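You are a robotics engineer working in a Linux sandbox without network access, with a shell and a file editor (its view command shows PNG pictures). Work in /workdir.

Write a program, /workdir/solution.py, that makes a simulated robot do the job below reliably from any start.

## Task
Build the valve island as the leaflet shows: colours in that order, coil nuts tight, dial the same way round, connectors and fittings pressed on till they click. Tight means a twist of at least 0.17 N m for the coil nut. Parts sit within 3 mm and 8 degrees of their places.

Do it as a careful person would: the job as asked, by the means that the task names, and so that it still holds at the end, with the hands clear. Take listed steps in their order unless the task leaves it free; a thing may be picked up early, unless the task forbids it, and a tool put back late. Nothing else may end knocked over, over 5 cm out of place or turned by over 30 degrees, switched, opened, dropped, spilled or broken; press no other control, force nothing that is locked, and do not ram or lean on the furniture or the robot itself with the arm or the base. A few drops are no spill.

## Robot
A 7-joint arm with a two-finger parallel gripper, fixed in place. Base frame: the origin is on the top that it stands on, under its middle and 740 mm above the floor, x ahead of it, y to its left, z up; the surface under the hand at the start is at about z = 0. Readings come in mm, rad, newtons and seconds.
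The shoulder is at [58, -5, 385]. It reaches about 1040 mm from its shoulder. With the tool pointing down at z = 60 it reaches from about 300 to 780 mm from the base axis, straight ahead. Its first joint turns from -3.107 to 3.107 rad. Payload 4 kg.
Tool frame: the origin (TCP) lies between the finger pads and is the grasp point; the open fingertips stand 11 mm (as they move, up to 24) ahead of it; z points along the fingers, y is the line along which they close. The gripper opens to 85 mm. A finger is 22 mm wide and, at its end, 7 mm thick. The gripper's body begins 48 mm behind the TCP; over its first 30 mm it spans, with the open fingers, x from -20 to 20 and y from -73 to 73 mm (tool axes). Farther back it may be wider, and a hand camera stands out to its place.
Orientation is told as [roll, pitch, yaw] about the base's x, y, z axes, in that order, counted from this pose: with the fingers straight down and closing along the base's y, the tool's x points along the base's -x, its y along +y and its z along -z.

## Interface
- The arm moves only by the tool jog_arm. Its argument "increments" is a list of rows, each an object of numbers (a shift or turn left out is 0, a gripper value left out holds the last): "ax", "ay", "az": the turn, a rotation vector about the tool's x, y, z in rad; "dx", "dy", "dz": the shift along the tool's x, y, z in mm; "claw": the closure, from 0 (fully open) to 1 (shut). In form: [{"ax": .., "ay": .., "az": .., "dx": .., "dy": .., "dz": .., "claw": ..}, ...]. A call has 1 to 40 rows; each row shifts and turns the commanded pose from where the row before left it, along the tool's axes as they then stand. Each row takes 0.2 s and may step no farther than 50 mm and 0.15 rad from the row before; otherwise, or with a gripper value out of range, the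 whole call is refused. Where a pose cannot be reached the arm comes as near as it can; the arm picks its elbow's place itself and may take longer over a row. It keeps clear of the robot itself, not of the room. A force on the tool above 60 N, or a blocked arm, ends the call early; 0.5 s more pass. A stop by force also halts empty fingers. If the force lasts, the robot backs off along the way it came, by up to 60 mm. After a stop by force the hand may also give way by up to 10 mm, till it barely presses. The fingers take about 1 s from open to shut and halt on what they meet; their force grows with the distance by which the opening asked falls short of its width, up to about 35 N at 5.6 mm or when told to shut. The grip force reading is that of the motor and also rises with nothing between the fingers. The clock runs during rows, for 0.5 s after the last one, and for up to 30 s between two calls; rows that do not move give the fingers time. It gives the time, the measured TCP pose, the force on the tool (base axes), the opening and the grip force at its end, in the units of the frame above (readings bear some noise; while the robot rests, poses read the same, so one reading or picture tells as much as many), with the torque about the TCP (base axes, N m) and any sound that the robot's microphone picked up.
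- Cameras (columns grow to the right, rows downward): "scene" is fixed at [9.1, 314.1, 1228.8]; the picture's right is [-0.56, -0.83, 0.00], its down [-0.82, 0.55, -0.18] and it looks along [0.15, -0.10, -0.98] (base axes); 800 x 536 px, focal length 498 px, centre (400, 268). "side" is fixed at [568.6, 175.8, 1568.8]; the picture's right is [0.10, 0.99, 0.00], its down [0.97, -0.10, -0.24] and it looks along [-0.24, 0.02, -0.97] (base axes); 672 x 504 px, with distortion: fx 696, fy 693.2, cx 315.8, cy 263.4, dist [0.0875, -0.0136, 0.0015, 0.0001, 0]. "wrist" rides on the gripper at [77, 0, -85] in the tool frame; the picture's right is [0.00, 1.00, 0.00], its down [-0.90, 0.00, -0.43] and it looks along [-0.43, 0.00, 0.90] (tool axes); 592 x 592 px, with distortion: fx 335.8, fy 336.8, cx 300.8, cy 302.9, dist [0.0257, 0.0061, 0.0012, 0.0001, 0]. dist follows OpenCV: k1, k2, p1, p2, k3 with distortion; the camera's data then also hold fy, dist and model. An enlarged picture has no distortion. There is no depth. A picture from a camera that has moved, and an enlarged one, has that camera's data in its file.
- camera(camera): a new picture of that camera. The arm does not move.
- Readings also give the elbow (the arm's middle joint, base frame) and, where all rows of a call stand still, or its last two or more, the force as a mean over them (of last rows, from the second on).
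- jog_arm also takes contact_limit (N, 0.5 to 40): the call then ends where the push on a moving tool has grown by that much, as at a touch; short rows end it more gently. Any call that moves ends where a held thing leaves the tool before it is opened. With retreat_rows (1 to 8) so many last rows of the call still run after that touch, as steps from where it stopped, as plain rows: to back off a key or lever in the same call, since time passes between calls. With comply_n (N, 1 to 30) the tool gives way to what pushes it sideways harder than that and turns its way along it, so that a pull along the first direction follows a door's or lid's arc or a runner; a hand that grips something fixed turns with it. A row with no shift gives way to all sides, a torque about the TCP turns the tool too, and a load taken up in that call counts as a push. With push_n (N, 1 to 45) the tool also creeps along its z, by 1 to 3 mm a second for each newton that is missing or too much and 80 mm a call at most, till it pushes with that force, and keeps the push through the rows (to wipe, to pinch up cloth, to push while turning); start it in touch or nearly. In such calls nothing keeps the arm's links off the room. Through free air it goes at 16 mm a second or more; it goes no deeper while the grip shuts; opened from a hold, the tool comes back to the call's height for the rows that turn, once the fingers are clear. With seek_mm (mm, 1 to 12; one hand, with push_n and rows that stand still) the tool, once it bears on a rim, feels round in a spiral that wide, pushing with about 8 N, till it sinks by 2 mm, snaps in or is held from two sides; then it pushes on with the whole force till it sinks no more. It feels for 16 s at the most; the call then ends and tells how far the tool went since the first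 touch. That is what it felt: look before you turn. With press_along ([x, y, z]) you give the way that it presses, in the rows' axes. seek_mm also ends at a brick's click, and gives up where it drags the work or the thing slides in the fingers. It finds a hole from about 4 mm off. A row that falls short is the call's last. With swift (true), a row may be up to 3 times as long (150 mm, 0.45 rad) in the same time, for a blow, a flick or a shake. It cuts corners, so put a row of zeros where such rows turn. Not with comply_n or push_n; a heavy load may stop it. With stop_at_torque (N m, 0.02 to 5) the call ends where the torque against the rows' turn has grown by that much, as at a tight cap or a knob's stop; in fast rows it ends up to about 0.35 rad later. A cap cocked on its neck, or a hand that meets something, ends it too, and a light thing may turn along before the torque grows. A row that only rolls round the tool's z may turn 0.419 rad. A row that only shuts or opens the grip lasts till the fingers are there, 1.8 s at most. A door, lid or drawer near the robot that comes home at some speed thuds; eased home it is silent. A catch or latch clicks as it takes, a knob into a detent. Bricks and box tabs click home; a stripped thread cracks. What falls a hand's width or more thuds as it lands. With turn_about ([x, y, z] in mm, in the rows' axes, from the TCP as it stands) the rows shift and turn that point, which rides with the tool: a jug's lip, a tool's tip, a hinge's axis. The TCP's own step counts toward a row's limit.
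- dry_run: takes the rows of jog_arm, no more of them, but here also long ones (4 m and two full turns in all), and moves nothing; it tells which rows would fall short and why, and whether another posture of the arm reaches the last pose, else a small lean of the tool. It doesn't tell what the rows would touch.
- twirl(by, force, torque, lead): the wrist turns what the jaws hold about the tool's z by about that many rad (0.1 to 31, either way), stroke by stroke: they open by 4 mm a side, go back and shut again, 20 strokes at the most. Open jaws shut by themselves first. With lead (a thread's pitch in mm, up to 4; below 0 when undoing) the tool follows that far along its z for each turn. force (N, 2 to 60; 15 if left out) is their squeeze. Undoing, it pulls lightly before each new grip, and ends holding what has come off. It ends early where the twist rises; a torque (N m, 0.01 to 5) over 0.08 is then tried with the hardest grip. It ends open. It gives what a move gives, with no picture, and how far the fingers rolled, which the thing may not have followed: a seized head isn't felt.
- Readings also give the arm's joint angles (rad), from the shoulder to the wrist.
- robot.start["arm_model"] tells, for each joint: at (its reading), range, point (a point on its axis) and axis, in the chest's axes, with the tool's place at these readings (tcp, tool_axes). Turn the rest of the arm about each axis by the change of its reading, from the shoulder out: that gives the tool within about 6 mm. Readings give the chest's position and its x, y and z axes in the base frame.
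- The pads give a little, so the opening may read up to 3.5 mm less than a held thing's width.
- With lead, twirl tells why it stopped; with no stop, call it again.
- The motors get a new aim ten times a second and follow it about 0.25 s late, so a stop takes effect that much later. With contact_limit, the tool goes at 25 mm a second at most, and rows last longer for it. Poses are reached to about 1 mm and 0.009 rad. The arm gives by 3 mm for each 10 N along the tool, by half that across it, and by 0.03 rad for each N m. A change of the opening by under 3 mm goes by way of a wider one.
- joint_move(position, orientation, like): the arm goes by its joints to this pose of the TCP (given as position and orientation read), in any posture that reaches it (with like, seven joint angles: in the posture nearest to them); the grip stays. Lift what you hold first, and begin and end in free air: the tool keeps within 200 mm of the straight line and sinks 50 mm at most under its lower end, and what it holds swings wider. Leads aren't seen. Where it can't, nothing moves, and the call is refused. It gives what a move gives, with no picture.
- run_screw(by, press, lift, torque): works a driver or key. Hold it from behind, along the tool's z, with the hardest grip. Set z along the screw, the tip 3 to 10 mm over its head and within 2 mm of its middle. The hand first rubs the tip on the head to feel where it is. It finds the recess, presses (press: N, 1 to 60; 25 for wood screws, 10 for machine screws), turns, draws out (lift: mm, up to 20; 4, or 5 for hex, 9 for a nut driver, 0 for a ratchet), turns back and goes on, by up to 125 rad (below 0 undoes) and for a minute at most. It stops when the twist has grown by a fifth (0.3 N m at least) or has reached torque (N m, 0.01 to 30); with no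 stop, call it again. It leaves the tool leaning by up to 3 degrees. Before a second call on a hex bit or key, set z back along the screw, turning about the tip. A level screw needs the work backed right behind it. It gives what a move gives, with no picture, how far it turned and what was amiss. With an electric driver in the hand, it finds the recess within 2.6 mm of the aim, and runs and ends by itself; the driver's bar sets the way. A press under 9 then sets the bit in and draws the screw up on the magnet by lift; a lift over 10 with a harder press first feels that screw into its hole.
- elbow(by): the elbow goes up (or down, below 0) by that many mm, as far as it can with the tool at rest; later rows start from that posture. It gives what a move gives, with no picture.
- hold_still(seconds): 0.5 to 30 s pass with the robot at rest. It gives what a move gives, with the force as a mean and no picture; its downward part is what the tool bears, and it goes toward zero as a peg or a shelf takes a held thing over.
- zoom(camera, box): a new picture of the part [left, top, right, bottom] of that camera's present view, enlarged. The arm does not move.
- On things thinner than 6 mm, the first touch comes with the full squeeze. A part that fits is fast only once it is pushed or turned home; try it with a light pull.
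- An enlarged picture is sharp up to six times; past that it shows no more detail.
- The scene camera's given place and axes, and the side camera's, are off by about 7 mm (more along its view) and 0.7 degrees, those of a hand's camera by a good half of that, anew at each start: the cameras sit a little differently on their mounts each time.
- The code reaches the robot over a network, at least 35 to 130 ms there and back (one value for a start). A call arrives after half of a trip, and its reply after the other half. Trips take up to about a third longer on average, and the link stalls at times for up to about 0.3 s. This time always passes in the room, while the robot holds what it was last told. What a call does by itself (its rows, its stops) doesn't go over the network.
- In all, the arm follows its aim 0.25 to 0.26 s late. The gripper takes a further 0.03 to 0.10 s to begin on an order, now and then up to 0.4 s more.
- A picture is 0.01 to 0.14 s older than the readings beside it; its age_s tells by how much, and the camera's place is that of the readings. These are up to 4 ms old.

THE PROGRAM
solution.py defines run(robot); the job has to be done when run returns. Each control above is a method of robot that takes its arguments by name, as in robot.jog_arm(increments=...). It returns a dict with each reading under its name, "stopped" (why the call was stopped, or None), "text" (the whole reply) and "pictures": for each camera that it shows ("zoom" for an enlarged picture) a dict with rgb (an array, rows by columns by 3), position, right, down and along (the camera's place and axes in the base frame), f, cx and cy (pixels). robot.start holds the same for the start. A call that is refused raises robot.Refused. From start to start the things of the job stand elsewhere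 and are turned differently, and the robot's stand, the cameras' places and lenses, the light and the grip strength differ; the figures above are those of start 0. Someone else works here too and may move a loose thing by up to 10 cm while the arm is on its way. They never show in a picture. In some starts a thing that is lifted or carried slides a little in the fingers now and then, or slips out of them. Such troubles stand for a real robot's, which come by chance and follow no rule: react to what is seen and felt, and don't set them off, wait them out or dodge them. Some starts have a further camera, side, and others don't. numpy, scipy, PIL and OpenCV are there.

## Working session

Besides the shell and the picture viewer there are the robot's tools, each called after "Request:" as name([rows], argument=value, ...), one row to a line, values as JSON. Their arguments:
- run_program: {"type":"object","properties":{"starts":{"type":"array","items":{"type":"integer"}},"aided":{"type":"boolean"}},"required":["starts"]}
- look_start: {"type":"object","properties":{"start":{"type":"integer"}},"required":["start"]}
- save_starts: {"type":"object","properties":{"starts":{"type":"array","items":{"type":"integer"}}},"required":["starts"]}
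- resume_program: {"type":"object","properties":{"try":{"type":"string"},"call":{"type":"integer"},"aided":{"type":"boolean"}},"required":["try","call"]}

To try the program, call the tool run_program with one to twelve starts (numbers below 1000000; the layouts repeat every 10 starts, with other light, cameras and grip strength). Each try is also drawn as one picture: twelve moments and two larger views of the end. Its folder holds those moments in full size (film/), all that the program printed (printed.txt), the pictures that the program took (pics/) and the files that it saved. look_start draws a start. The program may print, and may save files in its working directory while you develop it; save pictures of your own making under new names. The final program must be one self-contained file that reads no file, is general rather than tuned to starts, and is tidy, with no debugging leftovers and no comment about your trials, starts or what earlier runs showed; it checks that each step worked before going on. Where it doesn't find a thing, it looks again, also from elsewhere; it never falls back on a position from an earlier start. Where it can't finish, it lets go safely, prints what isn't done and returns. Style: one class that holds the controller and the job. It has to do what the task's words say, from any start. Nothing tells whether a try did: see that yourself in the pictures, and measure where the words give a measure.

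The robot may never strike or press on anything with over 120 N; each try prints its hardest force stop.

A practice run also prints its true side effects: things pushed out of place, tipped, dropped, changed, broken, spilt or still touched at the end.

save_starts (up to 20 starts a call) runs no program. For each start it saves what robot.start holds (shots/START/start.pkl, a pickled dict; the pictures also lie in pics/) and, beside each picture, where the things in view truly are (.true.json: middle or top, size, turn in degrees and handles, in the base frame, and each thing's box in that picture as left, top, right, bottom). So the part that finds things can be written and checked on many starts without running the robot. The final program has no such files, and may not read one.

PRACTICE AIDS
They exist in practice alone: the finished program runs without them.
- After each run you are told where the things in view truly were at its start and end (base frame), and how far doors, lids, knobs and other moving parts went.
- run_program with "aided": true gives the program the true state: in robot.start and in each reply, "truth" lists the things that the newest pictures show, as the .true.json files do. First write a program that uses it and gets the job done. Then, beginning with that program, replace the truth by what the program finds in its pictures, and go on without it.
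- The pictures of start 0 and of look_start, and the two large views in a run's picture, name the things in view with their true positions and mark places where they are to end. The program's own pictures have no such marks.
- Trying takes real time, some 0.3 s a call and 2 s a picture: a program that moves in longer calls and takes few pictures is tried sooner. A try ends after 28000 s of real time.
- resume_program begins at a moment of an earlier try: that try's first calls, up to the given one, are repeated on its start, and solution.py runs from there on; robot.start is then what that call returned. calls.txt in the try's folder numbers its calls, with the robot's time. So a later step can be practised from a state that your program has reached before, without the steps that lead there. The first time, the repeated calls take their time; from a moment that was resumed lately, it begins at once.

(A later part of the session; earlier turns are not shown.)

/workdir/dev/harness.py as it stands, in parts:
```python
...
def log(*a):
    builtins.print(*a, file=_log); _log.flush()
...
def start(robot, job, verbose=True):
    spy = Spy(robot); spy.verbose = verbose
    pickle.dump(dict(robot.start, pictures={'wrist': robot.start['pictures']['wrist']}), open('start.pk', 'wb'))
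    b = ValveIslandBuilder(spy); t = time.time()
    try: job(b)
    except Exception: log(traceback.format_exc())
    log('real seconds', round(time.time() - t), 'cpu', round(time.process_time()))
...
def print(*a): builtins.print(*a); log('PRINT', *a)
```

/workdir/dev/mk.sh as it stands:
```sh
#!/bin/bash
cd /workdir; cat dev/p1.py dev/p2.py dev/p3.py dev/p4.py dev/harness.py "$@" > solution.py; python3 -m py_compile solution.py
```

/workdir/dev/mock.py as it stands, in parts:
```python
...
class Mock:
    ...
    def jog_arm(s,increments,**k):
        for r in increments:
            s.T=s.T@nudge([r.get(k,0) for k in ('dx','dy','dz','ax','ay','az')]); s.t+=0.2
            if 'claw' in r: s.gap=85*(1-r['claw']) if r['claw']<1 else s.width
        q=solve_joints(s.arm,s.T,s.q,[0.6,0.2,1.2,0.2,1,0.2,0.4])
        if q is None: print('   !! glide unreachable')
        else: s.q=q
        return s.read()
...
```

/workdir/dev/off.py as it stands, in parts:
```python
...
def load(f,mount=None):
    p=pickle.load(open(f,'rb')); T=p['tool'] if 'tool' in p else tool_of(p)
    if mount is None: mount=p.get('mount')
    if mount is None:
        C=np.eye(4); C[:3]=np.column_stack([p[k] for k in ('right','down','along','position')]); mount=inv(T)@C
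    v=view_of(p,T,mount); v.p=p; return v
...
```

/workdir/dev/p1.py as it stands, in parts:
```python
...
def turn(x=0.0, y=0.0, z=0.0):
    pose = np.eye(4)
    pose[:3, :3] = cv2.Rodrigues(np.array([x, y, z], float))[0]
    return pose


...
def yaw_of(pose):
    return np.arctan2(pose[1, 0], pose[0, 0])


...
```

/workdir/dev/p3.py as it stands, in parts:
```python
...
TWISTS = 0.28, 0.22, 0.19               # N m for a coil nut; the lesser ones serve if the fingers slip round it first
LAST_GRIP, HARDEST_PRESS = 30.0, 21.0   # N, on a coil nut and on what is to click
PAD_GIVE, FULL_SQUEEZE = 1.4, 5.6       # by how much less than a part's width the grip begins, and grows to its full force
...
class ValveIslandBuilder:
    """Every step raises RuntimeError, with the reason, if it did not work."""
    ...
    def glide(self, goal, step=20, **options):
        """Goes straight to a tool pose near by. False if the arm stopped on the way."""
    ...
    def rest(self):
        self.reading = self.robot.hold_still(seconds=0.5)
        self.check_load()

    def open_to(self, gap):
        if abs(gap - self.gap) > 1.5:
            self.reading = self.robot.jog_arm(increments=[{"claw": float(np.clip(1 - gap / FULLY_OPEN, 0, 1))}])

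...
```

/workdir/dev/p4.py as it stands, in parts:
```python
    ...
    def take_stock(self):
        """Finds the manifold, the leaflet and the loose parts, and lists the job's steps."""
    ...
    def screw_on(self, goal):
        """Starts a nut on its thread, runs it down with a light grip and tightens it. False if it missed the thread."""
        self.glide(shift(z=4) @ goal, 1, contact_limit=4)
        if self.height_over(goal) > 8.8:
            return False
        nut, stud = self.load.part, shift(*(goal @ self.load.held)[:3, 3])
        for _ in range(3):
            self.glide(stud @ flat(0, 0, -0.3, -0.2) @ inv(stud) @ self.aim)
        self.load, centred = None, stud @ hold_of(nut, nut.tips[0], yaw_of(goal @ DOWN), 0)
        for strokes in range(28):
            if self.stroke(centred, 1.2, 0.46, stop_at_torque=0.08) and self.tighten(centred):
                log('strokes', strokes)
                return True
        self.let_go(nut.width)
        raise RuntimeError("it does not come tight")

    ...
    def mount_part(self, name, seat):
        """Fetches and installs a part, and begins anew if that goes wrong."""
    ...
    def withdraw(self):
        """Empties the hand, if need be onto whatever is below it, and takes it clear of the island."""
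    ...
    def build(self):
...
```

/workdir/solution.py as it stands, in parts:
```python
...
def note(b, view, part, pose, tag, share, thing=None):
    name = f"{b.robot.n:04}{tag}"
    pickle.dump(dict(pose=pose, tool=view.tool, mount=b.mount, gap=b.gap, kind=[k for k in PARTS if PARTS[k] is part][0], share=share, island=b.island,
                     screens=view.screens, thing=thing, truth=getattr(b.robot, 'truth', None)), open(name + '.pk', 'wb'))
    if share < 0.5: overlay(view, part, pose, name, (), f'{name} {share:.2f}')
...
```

```bash
cd /workdir; sed -i 's/^LAST_GRIP, HARDEST_PRESS = 30.0, 21.0 /LAST_GRIP, HARDEST_PRESS = 34.0, 21.0 /' dev/p3.py; cat > dev/e11.py <<'E'
def nut_yaw(b):
    b.robot.camera(camera="wrist")
    for t in b.robot.truth or []:
        if isinstance(t, dict) and t.get('name') == 'coil nut' and t['centre'][2] > 60: return t['yaw']
def mean_t(b, n):
    ts = []
    for _ in range(n): b.rest(); ts.append(b.reading['ft_torque'][2])
    return round(np.mean(ts), 3), round(np.std(ts), 3)
def job(b):
    b.take_stock()
    b.steps = [b.steps[i] for i in (0, 4, 8)] + b.steps
    tighten = b.tighten
    def more(centred):
        b.robot.verbose = False
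        b.open_to(31.5); b.glide(centred @ turn(z=-0.6), 2); log('TT zero', *mean_t(b, 30), nut_yaw(b)); b.open_to(0)
        log('TT grip', b.reading['grasp_force'])
        for k in range(64):
            b.glide(b.aim @ turn(z=0.013))
            log('TQ', round(np.degrees(yaw_of(b.pose)), 1), *mean_t(b, 8), nut_yaw(b))
        r = tighten(centred); log('TT normal', r, nut_yaw(b))
        for rows, swift in (([0.13] * 12, False), ([0.13] * 12, False), ([0.4] * 5, False), ([0.4] * 5, False), ([0.4] * 5, False), ([0.2, 0.8, 0.8, 0.2], True), ([0.2, 0.8, 0.8, 0.2], True)):
            b.open_to(31.5); b.glide(centred @ turn(z=-sum(rows) / 2), 2); b.open_to(0)
            try: b.reading = b.robot.jog_arm(increments=[{'az': a} for a in rows], swift=swift); b.aim = b.pose
            except b.robot.Refused: pass
            log('TT plain', max(rows), nut_yaw(b))
        return True
    b.tighten = more
    for _ in range(3):
        b.mount_part(*b.steps[0]); b.steps.pop(0)
    b.withdraw()
def run(robot): start(robot, job)
E
dev/mk.sh dev/e11.py
```

```text
(no output)
```

Request:
run_program(starts=[63,58], aided=true)

```text
start 63: the program ran to its end; ended at 1203 s after 969 calls; force stops 0; side effects: none; picture: runs/034_start63/film.png
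truly, at the start (base frame, mm): valve body middle [199.0, 392.0, 12.0], turned 133.0 degrees; solenoid coil middle [247.0, 291.0, 15.0], turned -74.0 degrees; valve body middle [386.0, 63.0, 12.0], turned -42.0 degrees; solenoid coil middle [192.0, 71.0, 15.0], turned -175.0 degrees; valve body middle [133.0, 248.0, 12.0], turned 173.0 degrees; solenoid coil middle [406.0, -101.0, 15.0], turned 147.0 degrees; valve body middle [343.0, 189.0, 12.0], turned 43.0 degrees; solenoid coil middle [458.0, 361.0, 15.0], turned 20.0 degrees; coil nut middle [421.0, -223.0, 7.0], turned -54.0 degrees; coil connector middle [395.0, -313.0, 13.0], turned 6.0 degrees; coil nut middle [163.0, -497.0, 7.0], turned 102.0 degrees; coil connector middle [384.0, -559.0, 13.0], turned 138.0 degrees; coil nut middle [160.0, -290.0, 7.0], turned -49.0 degrees; coil connector middle [333.0, -383.0, 13.0], turned -111.0 degrees; coil nut middle [470.0, -392.0, 7.0], turned 23.0 degrees; coil connector middle [323.0, -638.0, 13.0], turned 3.0 degrees
truly, at the end (base frame, mm): valve body middle [287.0, 10.0, 50.0], turned -90.0 degrees; solenoid coil middle [247.0, 291.0, 15.0], turned -74.0 degrees; valve body middle [386.0, 63.0, 12.0], turned -42.0 degrees; solenoid coil middle [287.0, 10.0, 77.0], turned -91.0 degrees; valve body middle [133.0, 248.0, 12.0], turned 173.0 degrees; solenoid coil middle [406.0, -101.0, 15.0], turned 147.0 degrees; valve body middle [253.0, 173.0, 12.0], turned 36.0 degrees; solenoid coil middle [458.0, 361.0, 15.0], turned 20.0 degrees; coil nut middle [302.0, 10.0, 99.0], turned -43.0 degrees; coil connector middle [395.0, -313.0, 13.0], turned 6.0 degrees; coil nut middle [163.0, -497.0, 7.0], turned 102.0 degrees; coil connector middle [384.0,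 -559.0, 13.0], turned 138.0 degrees; coil nut middle [160.0, -290.0, 7.0], turned -49.0 degrees; coil connector middle [333.0, -383.0, 13.0], turned -111.0 degrees; coil nut middle [470.0, -392.0, 7.0], turned 23.0 degrees; coil connector middle [323.0, -638.0, 13.0], turned 3.0 degrees

start 58: the program ran to its end; ended at 1191 s after 967 calls; force stops 0; side effects: none; picture: runs/034_start58/film.png
truly, at the start (base frame, mm): valve body middle [533.0, 447.0, 12.0], turned -149.0 degrees; solenoid coil middle [428.0, 115.0, 15.0], turned -41.0 degrees; valve body middle [441.0, 368.0, 12.0], turned 60.0 degrees; solenoid coil middle [184.0, 300.0, 15.0], turned 132.0 degrees; valve body middle [157.0, 395.0, 12.0], turned -52.0 degrees; solenoid coil middle [331.0, 503.0, 15.0], turned -7.0 degrees; valve body middle [299.0, 399.0, 12.0], turned 153.0 degrees; solenoid coil middle [361.0, 651.0, 15.0], turned -120.0 degrees; coil nut middle [122.0, -268.0, 7.0], turned 59.0 degrees; coil connector middle [373.0, -252.0, 13.0], turned -126.0 degrees; coil nut middle [397.0, -162.0, 7.0], turned -177.0 degrees; coil connector middle [393.0, -90.0, 13.0], turned 155.0 degrees; coil nut middle [452.0, -377.0, 7.0], turned -173.0 degrees; coil connector middle [293.0, -254.0, 13.0], turned -143.0 degrees; coil nut middle [466.0, -292.0, 7.0], turned -116.0 degrees; coil connector middle [43.0, -171.0, 13.0], turned 125.0 degrees
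truly, at the end (base frame, mm): valve body middle [287.0, 210.0, 50.0], turned -90.0 degrees; solenoid coil middle [428.0, 115.0, 15.0], turned -41.0 degrees; valve body middle [441.0, 368.0, 12.0], turned 60.0 degrees; solenoid coil middle [287.0, 210.0, 77.0], turned -91.0 degrees; valve body middle [157.0, 395.0, 12.0], turned -52.0 degrees; solenoid coil middle [331.0, 503.0, 15.0], turned -7.0 degrees; valve body middle [299.0, 399.0, 12.0], turned 153.0 degrees; solenoid coil middle [361.0, 651.0, 15.0], turned -120.0 degrees; coil nut middle [122.0, -268.0, 7.0], turned 59.0 degrees; coil connector middle [373.0, -252.0, 13.0], turned -126.0 degrees; coil nut middle [302.0, 210.0, 99.0], turned -164.0 degrees; coil connector middle [393.0, -90.0, 13.0], turned 155.0 degrees; coil nut middle [452.0, -377.0, 7.0], turned -173.0 degrees; coil connector middle [293.0, -254.0, 13.0], turned -143.0 degrees; coil nut middle [466.0, -292.0, 7.0], turned -116.0 degrees; coil connector middle [43.0, -171.0, 13.0], turned 125.0 degrees
blue body: it is no longer where it was seen
```

```bash
cd /workdir; for d in runs/034_*; do echo $d; grep -h "^TT" $d/log.txt | sed 's/TT //g' | awk '{printf "%s | ", $0} END {print ""}'; grep -h "^TQ" $d/log.txt | awk '{printf "%d:%.2f ", $5, $3} END {print ""}'; done
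```

```text
runs/034_start58
zero -0.004 0.015 -143.0 | grip 22.0 | normal True -163.0 | plain 0.13 -163.0 | plain 0.13 -164.0 | plain 0.4 -164.0 | plain 0.4 -164.0 | plain 0.4 -164.0 | plain 0.8 -164.0 | plain 0.8 -164.0 | 
-144:0.02 -144:0.01 -144:0.03 -144:0.01 -144:0.01 -144:0.01 -144:0.00 -144:-0.00 -144:-0.01 -144:0.01 -144:-0.01 -144:-0.02 -144:-0.03 -144:-0.00 -144:0.01 -144:0.02 -144:0.03 -145:-0.01 -145:0.03 -145:0.02 -146:0.02 -147:0.03 -147:0.02 -148:0.05 -148:0.03 -149:0.06 -150:0.03 -150:0.06 -150:0.04 -151:0.05 -151:0.04 -152:0.04 -153:0.07 -153:0.06 -154:0.07 -154:0.07 -155:0.08 -156:0.10 -156:0.07 -157:0.08 -157:0.07 -158:0.08 -159:0.10 -159:0.09 -159:0.10 -160:0.08 -160:0.11 -161:0.10 -161:0.08 -161:0.08 -162:0.09 -162:0.08 -162:0.08 -162:0.04 -162:0.06 -162:0.06 -162:0.07 -162:0.06 -163:0.08 -163:0.03 -163:0.02 -163:0.05 -163:0.04 -163:0.02 
runs/034_start63
zero 0.002 0.024 -21.0 | grip 21.0 | normal True -42.0 | plain 0.13 -42.0 | plain 0.13 -43.0 | plain 0.4 -43.0 | plain 0.4 -43.0 | plain 0.4 -43.0 | plain 0.8 -43.0 | plain 0.8 -43.0 | 
-21:0.00 -21:0.00 -21:0.00 -21:-0.03 -21:-0.02 -21:-0.01 -21:-0.02 -21:-0.03 -21:-0.04 -21:-0.04 -21:-0.01 -21:-0.01 -22:0.00 -22:-0.01 -23:0.00 -23:0.01 -24:0.02 -24:0.00 -25:0.01 -26:0.03 -26:0.04 -27:0.04 -27:0.03 -28:0.03 -28:0.05 -29:0.04 -29:0.04 -30:0.03 -31:0.04 -32:0.05 -32:0.05 -33:0.04 -33:0.05 -33:0.06 -34:0.07 -35:0.06 -35:0.08 -36:0.08 -37:0.04 -37:0.13 -37:0.06 -38:0.07 -38:0.12 -39:0.09 -39:0.10 -40:0.10 -40:0.11 -41:0.12 -41:0.09 -41:0.06 -41:0.05 -41:0.08 -41:0.07 -42:0.06 -42:0.04 -42:0.04 -42:0.05 -42:0.03 -42:0.02 -42:0.01 -42:0.03 -42:0.03 -42:0.02 -42:0.03 
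```

```bash
cd /workdir; python3 - <<'E'
import pickle,numpy as np
np.set_printoptions(precision=3,suppress=True,linewidth=200)
for s in (58,63):
    f=open(f'runs/034_start{s}/replies.pk','rb'); R=[]
    while True:
        try: R.append(pickle.load(f))
        except EOFError: break
    seq=[]
    for i,(n,k,l) in enumerate(R):
        if k=='jog_arm' and all(R[i+j][1]=='hold_still' for j in range(1,9) if i+j<len(R)) and i+9<len(R) and R[i+9][1]=='camera' and l['grasp_force']>15:
            seq.append([R[i+j][2]['ft_torque'][2] for j in range(9)]+[l['finger_gap'],l['orientation'][2]])
    seq=np.array(seq); print(s,len(seq))
    for a in range(0,len(seq),6): print(a, seq[a:a+6].mean(0))
E
```

```text
58 64
0 [ 0.05   0.037  0.042  0.028  0.005  0.003  0.005  0.005  0.005 23.8   -2.579]
6 [ 0.065  0.027  0.    -0.005 -0.002 -0.01  -0.015 -0.015 -0.025 23.7   -2.659]
12 [ 0.07   0.022  0.003 -0.01   0.013 -0.005  0.013 -0.028  0.003 23.3   -2.736]
18 [ 0.103  0.035  0.033  0.042  0.013  0.032  0.018  0.028  0.03  23.1   -2.812]
24 [ 0.13   0.072  0.067  0.055  0.033  0.055  0.03   0.017  0.04  23.1   -2.887]
30 [ 0.165  0.118  0.072  0.05   0.03   0.028  0.043  0.067  0.07  23.1   -2.964]
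36 [ 0.212  0.145  0.1    0.08   0.09   0.062  0.052  0.052  0.072 23.333 -3.04 ]
42 [ 0.223  0.152  0.087  0.092  0.088  0.113  0.072  0.087  0.073 23.8   -2.071]
48 [ 0.183  0.108  0.095  0.087  0.055  0.052  0.078  0.067  0.067 23.8    3.086]
54 [ 0.145  0.122  0.032  0.093  0.045  0.057  0.04   0.065  0.02  23.967  3.01 ]
60 [ 0.13   0.087  0.038  0.062  0.028  0.027  0.045  0.    -0.028 24.     2.942]
63 64
0 [ 0.067  0.05  -0.005 -0.002 -0.013 -0.012 -0.042 -0.027 -0.023 23.8   -2.58 ]
6 [ 0.06  -0.003 -0.025 -0.037 -0.002 -0.008 -0.052 -0.028 -0.035 23.3   -2.658]
12 [ 0.077  0.065  0.043  0.007 -0.023  0.002 -0.015 -0.012 -0.032 22.9   -2.733]
18 [ 0.132  0.05   0.052  0.04   0.02   0.035  0.015  0.027  0.    22.9   -2.809]
24 [ 0.155  0.06   0.077  0.028  0.025  0.038  0.042  0.005  0.04  22.9   -2.887]
30 [ 0.18   0.073  0.088  0.035  0.028  0.037  0.085  0.048  0.055 22.9   -2.964]
36 [ 0.198  0.143  0.073  0.082  0.09   0.048  0.068  0.06   0.057 23.15  -3.04 ]
42 [ 0.193  0.142  0.095  0.092  0.077  0.087  0.107  0.117  0.127 23.4   -2.071]
48 [ 0.17   0.083  0.078  0.038  0.09   0.055  0.053  0.092  0.048 23.4    3.087]
54 [ 0.137  0.067  0.058  0.037  0.012  0.03   0.022 -0.002  0.035 24.2    3.008]
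60 [ 0.105  0.045  0.035  0.023  0.028  0.045  0.028  0.018 -0.002 24.2    2.943]
```

```bash
cd /workdir; cat dev/p2.py
```

```text
# ---------------------------------------------------------------- pictures

def lens_of(picture):
    return np.array([[picture["f"], 0, picture["cx"]], [0, picture.get("fy", picture["f"]), picture["cy"]], [0, 0, 1]])


def view_of(picture, tool, mount, screens=()):
    """A picture without distortion, with the camera's place and the solids that may be in its way."""
    rgb, lens, pose = np.ascontiguousarray(picture["rgb"]), lens_of(picture), tool @ mount
    if "dist" in picture:
        distortion = np.array(picture["dist"], float)
        lens = cv2.getOptimalNewCameraMatrix(lens, distortion, rgb.shape[1::-1], 0)[0]
        rgb = cv2.undistort(rgb, lens_of(picture), distortion, None, lens)
    tone = np.log(cv2.GaussianBlur(rgb.astype(np.float32), (0, 0), 0.8) + 6)
    return Rec(tone=tone, size=np.array(rgb.shape[1::-1]), focal=np.diag(lens)[:2], centre=lens[:2, 2],
               tool=tool, pose=pose, back=inv(pose), eye=pose[:3, 3], screens=screens)


def project(view, points):
    local = carry(view.back, points)
    return local[..., :2] / np.maximum(local[..., 2:], 1) * view.focal + view.centre


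def sight(view, pixels, plane):
    """Where the rays through pixels meet the xy plane of a pose, in that pose's axes."""
    camera = inv(plane) @ view.pose
    across = (np.asarray(pixels, float) - view.centre) / view.focal
    rays = across @ camera[:3, :2].T + camera[:3, 2]
    return camera[:3, 3] + rays * camera[2, 3] / np.maximum(-rays[..., 2:], 1e-3)


def framed(view, pixels, border=4):
    return ((pixels >= border) & (pixels < view.size - border)).all(-1)


def lattice(xs, ys):
    """A grid of points in the xy plane, with a row for each y."""
    return np.stack(np.meshgrid(xs, ys, [0.0]), -1)[:, :, 0]


def sample(image, pixels):
    """An image's values at a grid of pixels."""
    pixels = pixels.astype(np.float32)
    return cv2.remap(image, pixels[..., 0], pixels[..., 1], cv2.INTER_LINEAR, borderMode=cv2.BORDER_REPLICATE)


def hue(tone):
    """Warmth, greenness and lightness. Shade alters only the last."""
    red, green, blue = np.moveaxis(tone, -1, 0)
    return np.stack([red - blue, green - (red + blue) / 2, (red + green + blue) / 3], -1)


def hidden(solids, points, eye):
    covered = np.zeros(len(points), bool)
    rays = points - eye
    for solid in solids:
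        middle = solid.frame[:3, 3] - eye
        along = np.clip(rays @ middle / (rays ** 2).sum(1), 0, 1)
        near = norm(rays * along[:, None] - middle, axis=1) < norm(solid.half)
        covered[near] |= hides(solid, points[near], eye)
    return covered


def grown(solid, by):
    return Rec(**{**vars(solid), "half": solid.half + by, "radii": getattr(solid, "radii", 0) + by})


def open_table(view, walls=()):
    """The pixels whose rays reach the table's level near the robot, short of the walls and without meeting a screen."""
    grid = np.stack(np.meshgrid(*[np.arange(1.5, size, 4) for size in view.size]), -1)
    points = sight(view, grid.reshape(-1, 2), shift(z=1)) + [0, 0, 1]
    free = (norm(points - SHOULDER, axis=1) < 1150) & (norm(points[:, :2] - view.eye[:2], axis=1) < 1.4 * view.eye[2])
    free &= ~hidden([grown(solid, 4) for solid in view.screens] + [grown(wall, 11) for wall in walls], points, view.eye)
    free = free.reshape(grid.shape[:2]).astype(np.uint8)
    return cv2.resize(free, tuple(view.size), interpolation=cv2.INTER_NEAREST).astype(bool)


def patches(mask, least):
    """Each connected patch of a mask as an array of pixels."""
    count, labels, stats, _ = cv2.connectedComponentsWithStats(mask.astype(np.uint8))
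    for label in range(1, count):
        left, top, width, height, area = stats[label]
        if area >= least:
            yield np.argwhere(labels[top:top + height, left:left + width] == label)[:, ::-1] + [left, top]


def black_dots(view, plane):
    """Middles, in pixels, of the whole black dots of a port's size on a plane."""
    light = view.tone.mean(-1)
    size = int(14 * view.focal[0] / (view.eye[2] - plane[2, 3])) | 1
    depth = cv2.morphologyEx(np.exp(light), cv2.MORPH_CLOSE, np.ones((size, size), np.uint8)) / np.exp(light)
    found = []
    for pixels in patches(depth > 1.7, 12):
        spots = sight(view, pixels, plane)[:, :2]
        radii = 2 * np.sqrt(np.maximum(np.linalg.eigvalsh(np.cov(spots.T)), 0))
        slack = 0.15 + 0.7 * view.eye[2] / view.focal[0]
        if framed(view, pixels).all() and np.ptp(radii) < slack and abs(radii.mean() - 4) < 0.3 + slack:
            found.append(project(view, carry(plane, np.r_[spots.mean(0), 0])))
    return np.reshape(found, (-1, 2))


def align(model, seen):
    """The flat pose that best carries model points onto seen ones."""
    a, b = [p[:, 0] + 1j * p[:, 1] for p in (model, seen)]
    spin = np.exp(1j * np.angle(np.vdot(a - a.mean(), b - b.mean())))
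    origin = b.mean() - spin * a.mean()
    return flat(origin.real, origin.imag, np.angle(spin))


def find_manifold(view):
    """The island's frame, from the pattern of brass nipples and black ports, or None."""
    colour = hue(view.tone)
    colour -= np.median(colour, (0, 1))
    brass = [sight(view, p.mean(0), shift(z=SHOULDER_TOP))
             for p in patches((colour[..., 0] > 0.6) & (colour[..., 1] > 0.08), 60)]
    dots = sight(view, black_dots(view, shift(z=DECK)), shift(z=DECK))
    best, most = None, 6
    for nipple, dot, own_nipple, own_dot in product(brass, dots, NIPPLES[2:], PORTS[:6]):
        if abs(norm(nipple - dot) - norm((own_nipple - own_dot)[:2])) > 6:
            continue
        pose = align(np.array([own_nipple, own_dot]), np.array([nipple, dot]))
        pairs = [(own, seen) for group, found in ((NIPPLES, brass), (PORTS, dots))
                 for own, seen in product(group, found) if norm((carry(pose, own) - seen)[:2]) < 6]
        if len(pairs) > most:
            best, most = align(*np.swapaxes(pairs, 0, 1)), len(pairs)
    return best


def ports_in(view, island):
    """Each port that a view shows, with its dot; the island's frame may be off by less than half their spacing."""
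    dots = black_dots(view, shift(z=DECK))
    pairs = [(port, dot, offset) for dot in dots for port in PORTS
             if norm(offset := (sight(view, dot, island @ shift(z=DECK)) - port)[:2]) < 26]
    groups = [[(port, dot) for port, dot, offset in pairs if norm(offset - common) < 5] for _, _, common in pairs]
    return max((group for group in groups if len(group) > 2), key=len, default=[])


# Warmth, greenness and lightness beside the table's, share of warm pixels, and area in mm^2, for each side that differs.
LOOKS = {
    ("body", "red"): [(1.49, -0.65, -0.8, 0.8, 2700)], ("body", "green"): [(-0.18, 0.72, -0.75, 0, 2600)],
    ("body", "blue"): [(-1.04, 0.06, -0.45, 0, 2600)], ("body", "yellow"): [(1.42, 0.36, -0.15, 0.8, 2700)],
    ("coil", None): [(0.21, -0.03, -0.88, 0, 1950)], ("nut", None): [(1.14, 0.26, -0.4, 0.7, 660)],
    ("connector", None): [(0.17, -0.02, -0.05, 0.06, 600)], ("silencer", None): [(0.52, 0, -0.72, 0.4, 520)],
    ("cap", None): [(0.98, -0.4, -0.5, 0.7, 720)],
    ("gauge", None): [(0.24, -0.01, 0.33, 0, 1220), (0.2, 0, -0.88, 0.21, 1060), (0.55, 0.04, -0.77, 0.5, 1100)],
}


def beside_table(view, free):
    """A view's colours less the table's, and the pixels that stand out from it."""
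    colour = hue(view.tone)
    colour -= np.median(colour[free], 0)
    differs = (colour[..., 0] > 0.09) | (colour[..., 0] < -0.25) | (colour[..., 1] > 0.15)
    differs = cv2.morphologyEx(differs.astype(np.uint8), cv2.MORPH_OPEN, np.ones((2, 2), np.uint8))
    return colour, cv2.morphologyEx(differs, cv2.MORPH_CLOSE, np.ones((3, 3), np.uint8)).astype(bool)


def table_edges(view, colour, free):
    """The bearing and distance from the base of each edge of the table that a view shows."""
    outward = np.arange(0, 1100, 4)
    for bearing in (0, pi / 2, pi, -pi / 2):
        pixels = project(view, carry(turn(z=bearing), lattice(outward, np.arange(-900, 900, 10))))
        shades = sample(np.where(free[..., None], colour, np.nan), pixels)
        shades[~framed(view, pixels)] = np.nan
        inner = np.roll(shades, 2, 1)
        changes = [(np.roll(shades, -steps, 1) - inner) / (0.033, np.inf, -0.45) for steps in (1, 3, 6, 10)]
        change = np.min(np.max(changes, -1), 0)
        ends = ((change > 1) & (np.abs(inner[..., 0]) < 0.07)).sum(0)
        ends *= ends > 0.6 * np.isfinite(change).sum(0)
        if ends.max() >= 15:
            yield bearing, outward[ends.argmax()]


def find_things(view, colour, differs, free):
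    """The things that stand out from the table, each with the part it most resembles."""
    inside = cv2.erode(free.astype(np.uint8), np.ones((3, 3), np.uint8), borderValue=0)
    found = []
    for pixels in patches(differs & free, 30):
        columns, rows = pixels.T
        outline = sight(view, cv2.convexHull(pixels)[:, 0], shift(z=14))[:, :2].astype(np.float32)
        (x, y), size, degrees = cv2.minAreaRect(outline)
        area, whole = cv2.contourArea(outline), inside[rows, columns].all()
        if area < 200 or min(size) < 10 or max(size) > 130:
            continue
        shades = colour[rows, columns]
        look = np.r_[np.median(shades, 0), np.mean(shades[:, 0] > 0.6)]
        unlike = {name: min(np.hypot(norm((look - own[:4]) / [0.25, 0.13, 0.35, 0.2]),
                                     np.log(area / own[4]) / (0.3 if whole or area > own[4] else 0.9)) for own in sides)
                  for name, sides in LOOKS.items()}
        name = min(unlike, key=unlike.get)
        if whole or unlike[name] < 2:
            spot = np.array([x, y, 14])
            hull = box((-size[0] / 2, size[0] / 2), (-size[1] / 2, size[1] / 2), (0, 34), flat(x, y, np.radians(degrees)))
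            blur = norm(spot - view.eye) ** 3 / view.eye[2] ** 2 * (1 if whole else 3)
            found.append(Rec(name=name, unlike=unlike, spot=spot, solids=[hull], blur=blur, pose=None))
    return found


def thing_at(name, pose):
    """An entry for the list of loose things, for a known part at a pose."""
    part = PARTS[name[0]]
    return Rec(name=name, unlike={other: 9 * (other != name) for other in LOOKS}, blur=np.inf, pose=pose,
               spot=np.r_[carry(pose, part.middle)[:2], 14], solids=[moved(solid, pose) for solid in part.solids])


def shown_edges(part, pose, view):
    """Points and tangents on those edges of a part that a view can show."""
    eye = carry(inv(pose), view.eye)
    pieces = [edge for solid in part.solids for edge in edges_of(solid, eye)] + part.marks
    points, tangents = map(np.vstack, zip(*pieces))
    placed = carry(pose, points)
    shown = framed(view, project(view, placed)) & ~hidden(part.solids, points, eye) & ~hidden(view.screens, placed, view.eye)
    return placed[shown], tangents[shown] @ pose[:3, :3].T


def match_edges(view, points, tangents, reach):
    """For each edge point: how far to its side the picture's edge lies, how strong that is, and which way it faces."""
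    rays = points - view.eye
    sideways = np.cross(rays, tangents)
    square = norm(sideways, axis=1) / norm(rays, axis=1)
    sideways /= np.maximum(norm(sideways, axis=1, keepdims=True), 1e-9)
    pitch = max(0.15, 0.7 * norm(rays, axis=1).mean() / view.focal[0])
    steps = pitch * np.arange(-int(reach / pitch) - 3, int(reach / pitch) + 4)
    grid = points[:, None] + steps[:, None] * sideways[:, None]
    profile = sum(sample(view.tone, project(view, grid + slide * tangents[:, None])) for slide in (-0.5, 0, 0.5)) / 3
    change = norm(profile[:, 2:] - profile[:, :-2], axis=-1)
    before, at, after = change[:, :-2], change[:, 1:-1], change[:, 2:]
    strength = np.where((at >= before) & (at > after), at ** 2 / (at ** 2 + 0.07 ** 2), 0)
    best = np.arange(len(points)), (strength * at ** 0.25 * np.exp(-(steps[2:-2] / reach) ** 2)).argmax(1)
    fine = 0.5 * (before - after)[best] / np.minimum((before - 2 * at + after)[best], -1e-6)
    return steps[2:-2][best[1]] + pitch * np.clip(fine, -1, 1), strength[best] * (square > 0.25), sideways


def fit_edges(part, pose, views, pivot, spread, reaches=(4, 3, 2, 1.2, 0.8)):
    """Moves a part about a pivot, within a spread, onto its edges in the views. Gives its pose and the share that match."""
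    spread, total, share = np.array(spread, float), np.zeros(6), 0.0
    for reach in reaches:
        shown = [(view, *shown_edges(part, pose, view)) for view in views]
        matches = [(points, *match_edges(view, points, tangents, reach)) for view, points, tangents in shown if len(points) >= 12]
        if not matches:
            return pose, 0.0
        points, miss, weight, sideways = map(np.concatenate, zip(*matches))
        sideways = sideways @ pivot[:3, :3]
        slope, step = np.c_[sideways, np.cross(carry(inv(pivot), points), sideways)] * spread, np.zeros(6)
        for _ in range(6):
            trust = weight / (1 + ((miss - slope @ step) / (0.3 * reach)) ** 2)
            step = np.linalg.solve(slope.T * trust @ slope + np.eye(6), slope.T @ (trust * miss) - total)
        total += step
        pose = pivot @ nudge(step * spread) @ inv(pivot) @ pose
        share = np.mean(weight * np.exp(-((miss - slope @ step) / 0.5) ** 2))
    return pose, share


SLIDING, LEANING = (5, 5, 0, 0, 0, 0.3), (5, 5, 5, 0.25, 0.25, 0.3)     # spreads for a part that lies flat, or not


def refit(part, pose, views, spread=SLIDING, reaches=(4, 3, 2, 1.2, 0.8)):
    return fit_edges(part, pose, views, shift(*carry(pose, part.middle)), spread, reaches)


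def best_fits(fits, count):
    return sorted(fits, key=lambda fit: -fit[1])[:count]


def grain_of(view, point):
    """A view's edges, blurred to a millimetre at a point, as vectors that turn twice as fast as the edges do."""
    scale = view.focal[0] / norm(point - view.eye)
    down, across = np.gradient(cv2.GaussianBlur(hue(view.tone) * (scale, scale, 0.2 * scale), (0, 0), 0.6 * scale), axis=(0, 1))
    grain = ((down - 1j * across) ** 2).sum(-1)
    grain /= np.abs(grain) + 0.08 ** 2
    return cv2.GaussianBlur(np.dstack([grain.real, grain.imag]).astype(np.float32), (0, 0), 0.8 * scale)


def sweep(part, pose, view, grain, reach):
    """Shifts a part over the table, by up to a reach, to where its edges best follow the grain. Gives its pose and how well."""
    points, tangents = shown_edges(part, pose, view)
    if len(points) < 12:
        return pose, -1.0
    angles = 2 * np.angle((project(view, points + tangents) - project(view, points)) @ (1, 1j))
    steps = lattice(*[np.arange(-reach, reach + 1, 2)] * 2).reshape(-1, 3)
    scores = (sample(grain, project(view, points + steps[:, None])) * np.c_[np.cos(angles), np.sin(angles)]).mean((1, 2))
    return shift(*steps[scores.argmax()]) @ pose, scores.max()


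def locate(part, spot, views, rests, reach):
    """The pose of a part that lies as in one of the rests, within a reach of a spot, and the share of its edges that match."""
    grain, fits = grain_of(views[0], spot), []
    for rest in rests:
        ways = (0,) if len(part.alike) > 1 and abs(rest[2, 2]) > 0.99 else ANY_WAY
        rough = best_fits([sweep(part, flat(*spot[:2], way) @ rest, views[0], grain, reach) for way in ways], 12)
        rough = best_fits([refit(part, pose, views[:1], reaches=(4, 3, 2)) for pose, _ in rough], 6)
        fits += best_fits([refit(part, pose, views, reaches=(3, 2, 1.2, 0.8)) for pose, _ in rough], 1)
    fits = best_fits(fits, 3)
    if len(views) > 1:
        leaning = [refit(part, pose, views, LEANING, (6, 4, 3, 2, 1.2, 0.8)) for pose, _ in fits]
        fits += [(pose, share) for pose, share in leaning if share > fits[0][1] + 0.15]
    return best_fits(fits, 1)[0]


def ribs_on_top(pose, views):
    """A nut's pose, turned over if need be so that its ribbed face is its top."""
    view = max(views, key=lambda view: abs(pose[:3, 2] @ view.pose[:3, 2]))
    near, far = sorted((pose, pose @ shift(z=14) @ ON_HEAD), key=lambda own: norm(carry(own, (0, 0, 14)) - view.eye))
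    rings = np.array([circle(radius, 14, near, 288)[0] for radius in (7.5, 8, 8.5, 9, 9.5)])
    ripples = np.fft.rfft(sample(view.tone, project(view, rings)).mean((0, 2))) / 144
    return near if norm(ripples[23:28]) > 0.005 + 0.01 * abs(pose[2, 2]) else far


def find_leaflet(view, island):
    """The leaflet's frame, from the pale band that its foot makes on the table behind the island, or None."""
    colour = hue(view.tone)
    table = sample(colour, project(view, carry(island, lattice(np.arange(50, 110, 4), np.arange(-400, 100, 4)))))
    colour -= np.median(table, (0, 1))
    paper = np.where((colour[..., 0] > 0.12) & (colour[..., 2] > 0), 1, -1) * open_table(view)
    foot = -np.ones((241, 21), np.float32)
    foot[14:-14, 10:] = 1
    grid, best, most = lattice(np.arange(-140, 141, 2), np.arange(-440, 441, 2)), None, 0.6 * foot.size
    for yaw in np.arange(-0.5, 0.5, 0.01):
        place = island @ flat(200, -140, yaw)
        pixels = project(view, carry(place, grid))
        scores = cv2.matchTemplate(sample(paper.astype(np.float32), pixels) * framed(view, pixels), foot, cv2.TM_CCORR)
        row, column = np.unravel_index(scores.argmax(), scores.shape)
        if scores.max() > most:
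            best, most = place @ shift(*grid[row + 120, column + 10]), scores.max()
    if best is not None:
        return fit_edges(LEAFLET, best, [view], best, (8, 8, 0, 0, 0, 0.03), (12, 8, 5, 3))[0]
    return None


def print_round(view, page, point, reach):
    """The colours of a square of the page's lowest panels, beside the paper's, at five pixels a millimetre."""
    steps = np.arange(-reach, reach + 0.1, 0.2)
    square, blank = point + lattice(steps, steps), lattice(point[0] + np.arange(-15, 15), (14, 17, 78, 81))
    ink, paper = [hue(sample(view.tone, project(view, carry(page, grid)))) for grid in (square, blank)]
    return ink - np.median(paper, (0, 1))


INKS = {"red": (0.6, -0.34), "green": (-0.17, 0.36), "blue": (-0.66, -0.06), "yellow": (0.74, 0.17)}


def read_colours(view, page):
    """The colours of the valve bodies in the drawing of the finished island, from station 1 on, or None."""
    seen = np.array([np.median(print_round(view, page, point, 2), (0, 1))[:2] for point in DRAWN_BODIES])
    misses = {order: norm(seen - [INKS[name] for name in order], axis=1) for order in permutations(INKS)}
    order = min(misses, key=lambda order: misses[order].sum())
    return order if misses[order].max() < 0.3 else None


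def read_dial(light):
    """How a drawn dial is turned, from its label lying toward the bottom of the page, or None."""
    bright = light > np.percentile(light, (30, 90)).mean()
    (x, y), radius = cv2.minEnclosingCircle(max(patches(bright, 1), key=len).astype(np.float32))
    rows, columns = np.indices(light.shape)
    spokes = columns - x + 1j * (rows - y)
    ring = np.abs(np.abs(spokes) / radius - 0.63) < 0.1
    dark = np.maximum(np.median(light[ring]) - light[ring], 0) ** 3
    label = 1j * np.sum(dark * spokes[ring] / np.abs(spokes[ring])) / (dark.sum() + 1e-9)
    if abs(radius - 24.5) > 3 or abs(label) < 0.85:
        return None
    quarter = np.round(np.angle(label) / (pi / 2)) * pi / 2
    return quarter if abs(np.angle(label) - quarter) < 0.2 else np.angle(label)


def read_fittings(view, page):
    """The kind and turn of the fitting on each nipple in the drawing from above, or None."""
    middles = np.array([np.median(print_round(view, page, point, 2), (0, 1)) for point in DRAWN_NIPPLES])
    cap, gauge = middles[:, 1].argmin(), middles[:, 2].argmax()
    dial = read_dial(print_round(view, page, DRAWN_NIPPLES[gauge], 8)[..., 2])
    if cap == gauge or middles[cap, 1] > -0.25 or dial is None:
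        return None
    fittings = [("silencer", 0.0)] * len(NIPPLES)
    fittings[cap], fittings[gauge] = ("cap", 0.0), ("gauge", dial)
    return fittings
```

```bash
cd /workdir; cat > dev/final.sh <<'E'
#!/bin/bash
# builds the final solution.py: sources without the dev-only log()/note() lines
cd /workdir; { cat dev/p1.py dev/p2.py dev/p3.py dev/p4.py | grep -vE '^\s*(log|note)\('; printf '\n\ndef run(robot):\n    ValveIslandBuilder(robot).build()\n'; } > ${1:-solution.py}; python3 -m py_compile ${1:-solution.py}
E
chmod +x dev/final.sh; sed -i 's/for strokes in range(28):/for _ in range(28):/; s/^\( *\)log(.strokes., strokes)/\1log("strokes")/' dev/p4.py; dev/final.sh /tmp/f.py; for m in black pyflakes pycodestyle flake8 pylint; do python3 -c "import $m" 2>/dev/null && echo has $m; done; wc /tmp/f.py; for f in dev/p[1-4].py; do awk -v f=$f 'length>120 && $0 !~ /^ *(log|note)\(/ {print f":"NR": "length}' $f; done | wc -l; grep -nE "log\(|note\(|six|T0|time\." /tmp/f.py | grep -v "np.log"
```

```text
 1583 10481 83679 /tmp/f.py
43
```

```bash
cd /workdir; for f in dev/p[1-4].py; do awk -v f=$f 'length>120 && $0 !~ /^ *(log|note)\(/ {print substr(f,5,2)":"NR": "substr($0,1,60)}' $f; done | sed 's/:  */: /'
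```

```text
p1:270: elbow = SHOULDER + UPPER_ARM * np.array([np.sin(lean) * 
p1:301: if (np.minimum(joints - arm.range[:, 0], arm.range[:
p1:333: rests=[ON_LEFT, ON_BACK], width=30, tips=[(-22, 10),
p1:343: pinches=[(shift(-4, 0, 14), 28), (shift(-30, 0, 8), 
p1:364: marks=[circle(17.1, 29.4), *outline((-13.6, -9.6), (
p1:365: rests=[turn(y=1.03), ON_BACK, ON_HEAD], width=38, ti
p1:380: MANIFOLD = [box((-66, 38), (-346, 62), (0, 9)), box((-59, 31
p1:383: MANIFOLD += [drum(radius, (DECK, top), pose=shift(x, y)) for
p1:412: options.append((lean + 2 * sum(slopes) +
p1:420: for (pinch, width), spin, about_x, about_z in product(pa
p2:140: # Warmth, greenness and lightness beside the table's, share 
p2:195: hull = box((-size[0] / 2, size[0] / 2), (-size[1
p2:214: shown = framed(view, project(view, placed)) & ~hidden(pa
p2:237: """Moves a part about a pivot, within a spread, onto its
p2:241: matches = [(points, *match_edges(view, points, tange
p2:270: down, across = np.gradient(cv2.GaussianBlur(hue(view.ton
p2:277: """Shifts a part over the table, by up to a reach, to wh
p2:283: scores = (sample(grain, project(view, points + steps[:, 
p2:288: """The pose of a part that lies as in one of the rests, 
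p3:11: PAD_GIVE, FULL_SQUEEZE = 1.4, 5.6       # by how much less t
p3:17: # Each round of a search: the turn of its survey, the side f
p3:66: return self.fixtures + self.unseen + [solid for thin
p3:86: rows = [dict(zip(("dx", "dy", "dz", "ax", "ay", "az"
p3:167: self.reading = self.robot.joint_move(position=po
p3:216: options.append((slant + 0.15 * aside + 0.6 *
p3:219: if not hidden(blinds, np.array([target]), eye).a
p3:248: rivals = [old for old in self.things if norm(old
p3:319: """Hold, width and rest of each way to take a part f
p3:329: spots = [(norm(spot - source) - 6 * room, tuple(spot
p3:333: puts = [self.best_way_round(shift(*spot) @ rest,
p3:343: """A way to pick a thing up and set it down more upr
p3:355: """The tool's pose to set the held part down: as mea
p3:359: if (not choosy or self.leads_on(load.name, p
p4:31: self.look_at(carry(page, DRAWN_NIPPLES.mean(0) +
p4:39: """Sights the manifold's ports from all round, to fi
p4:44: sightings += [(view.tool, port, (dot - view.cent
p4:49: return np.concatenate([point[:2] - ray * point[2
p4:94: """The pose of a thing if it has the named part's sh
p4:146: while guesses := [thing for thing in self.things
p4:148: tried.append(min(guesses, key=lambda thing: 
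p4:190: slid, share = best_fits([fit_edges(part, start, [vie
p4:331: self.reading = self.robot.jog_arm(increments=[{}
p4:421: print(f"Stopped: {trouble}. Not mounted: {', '.j
```

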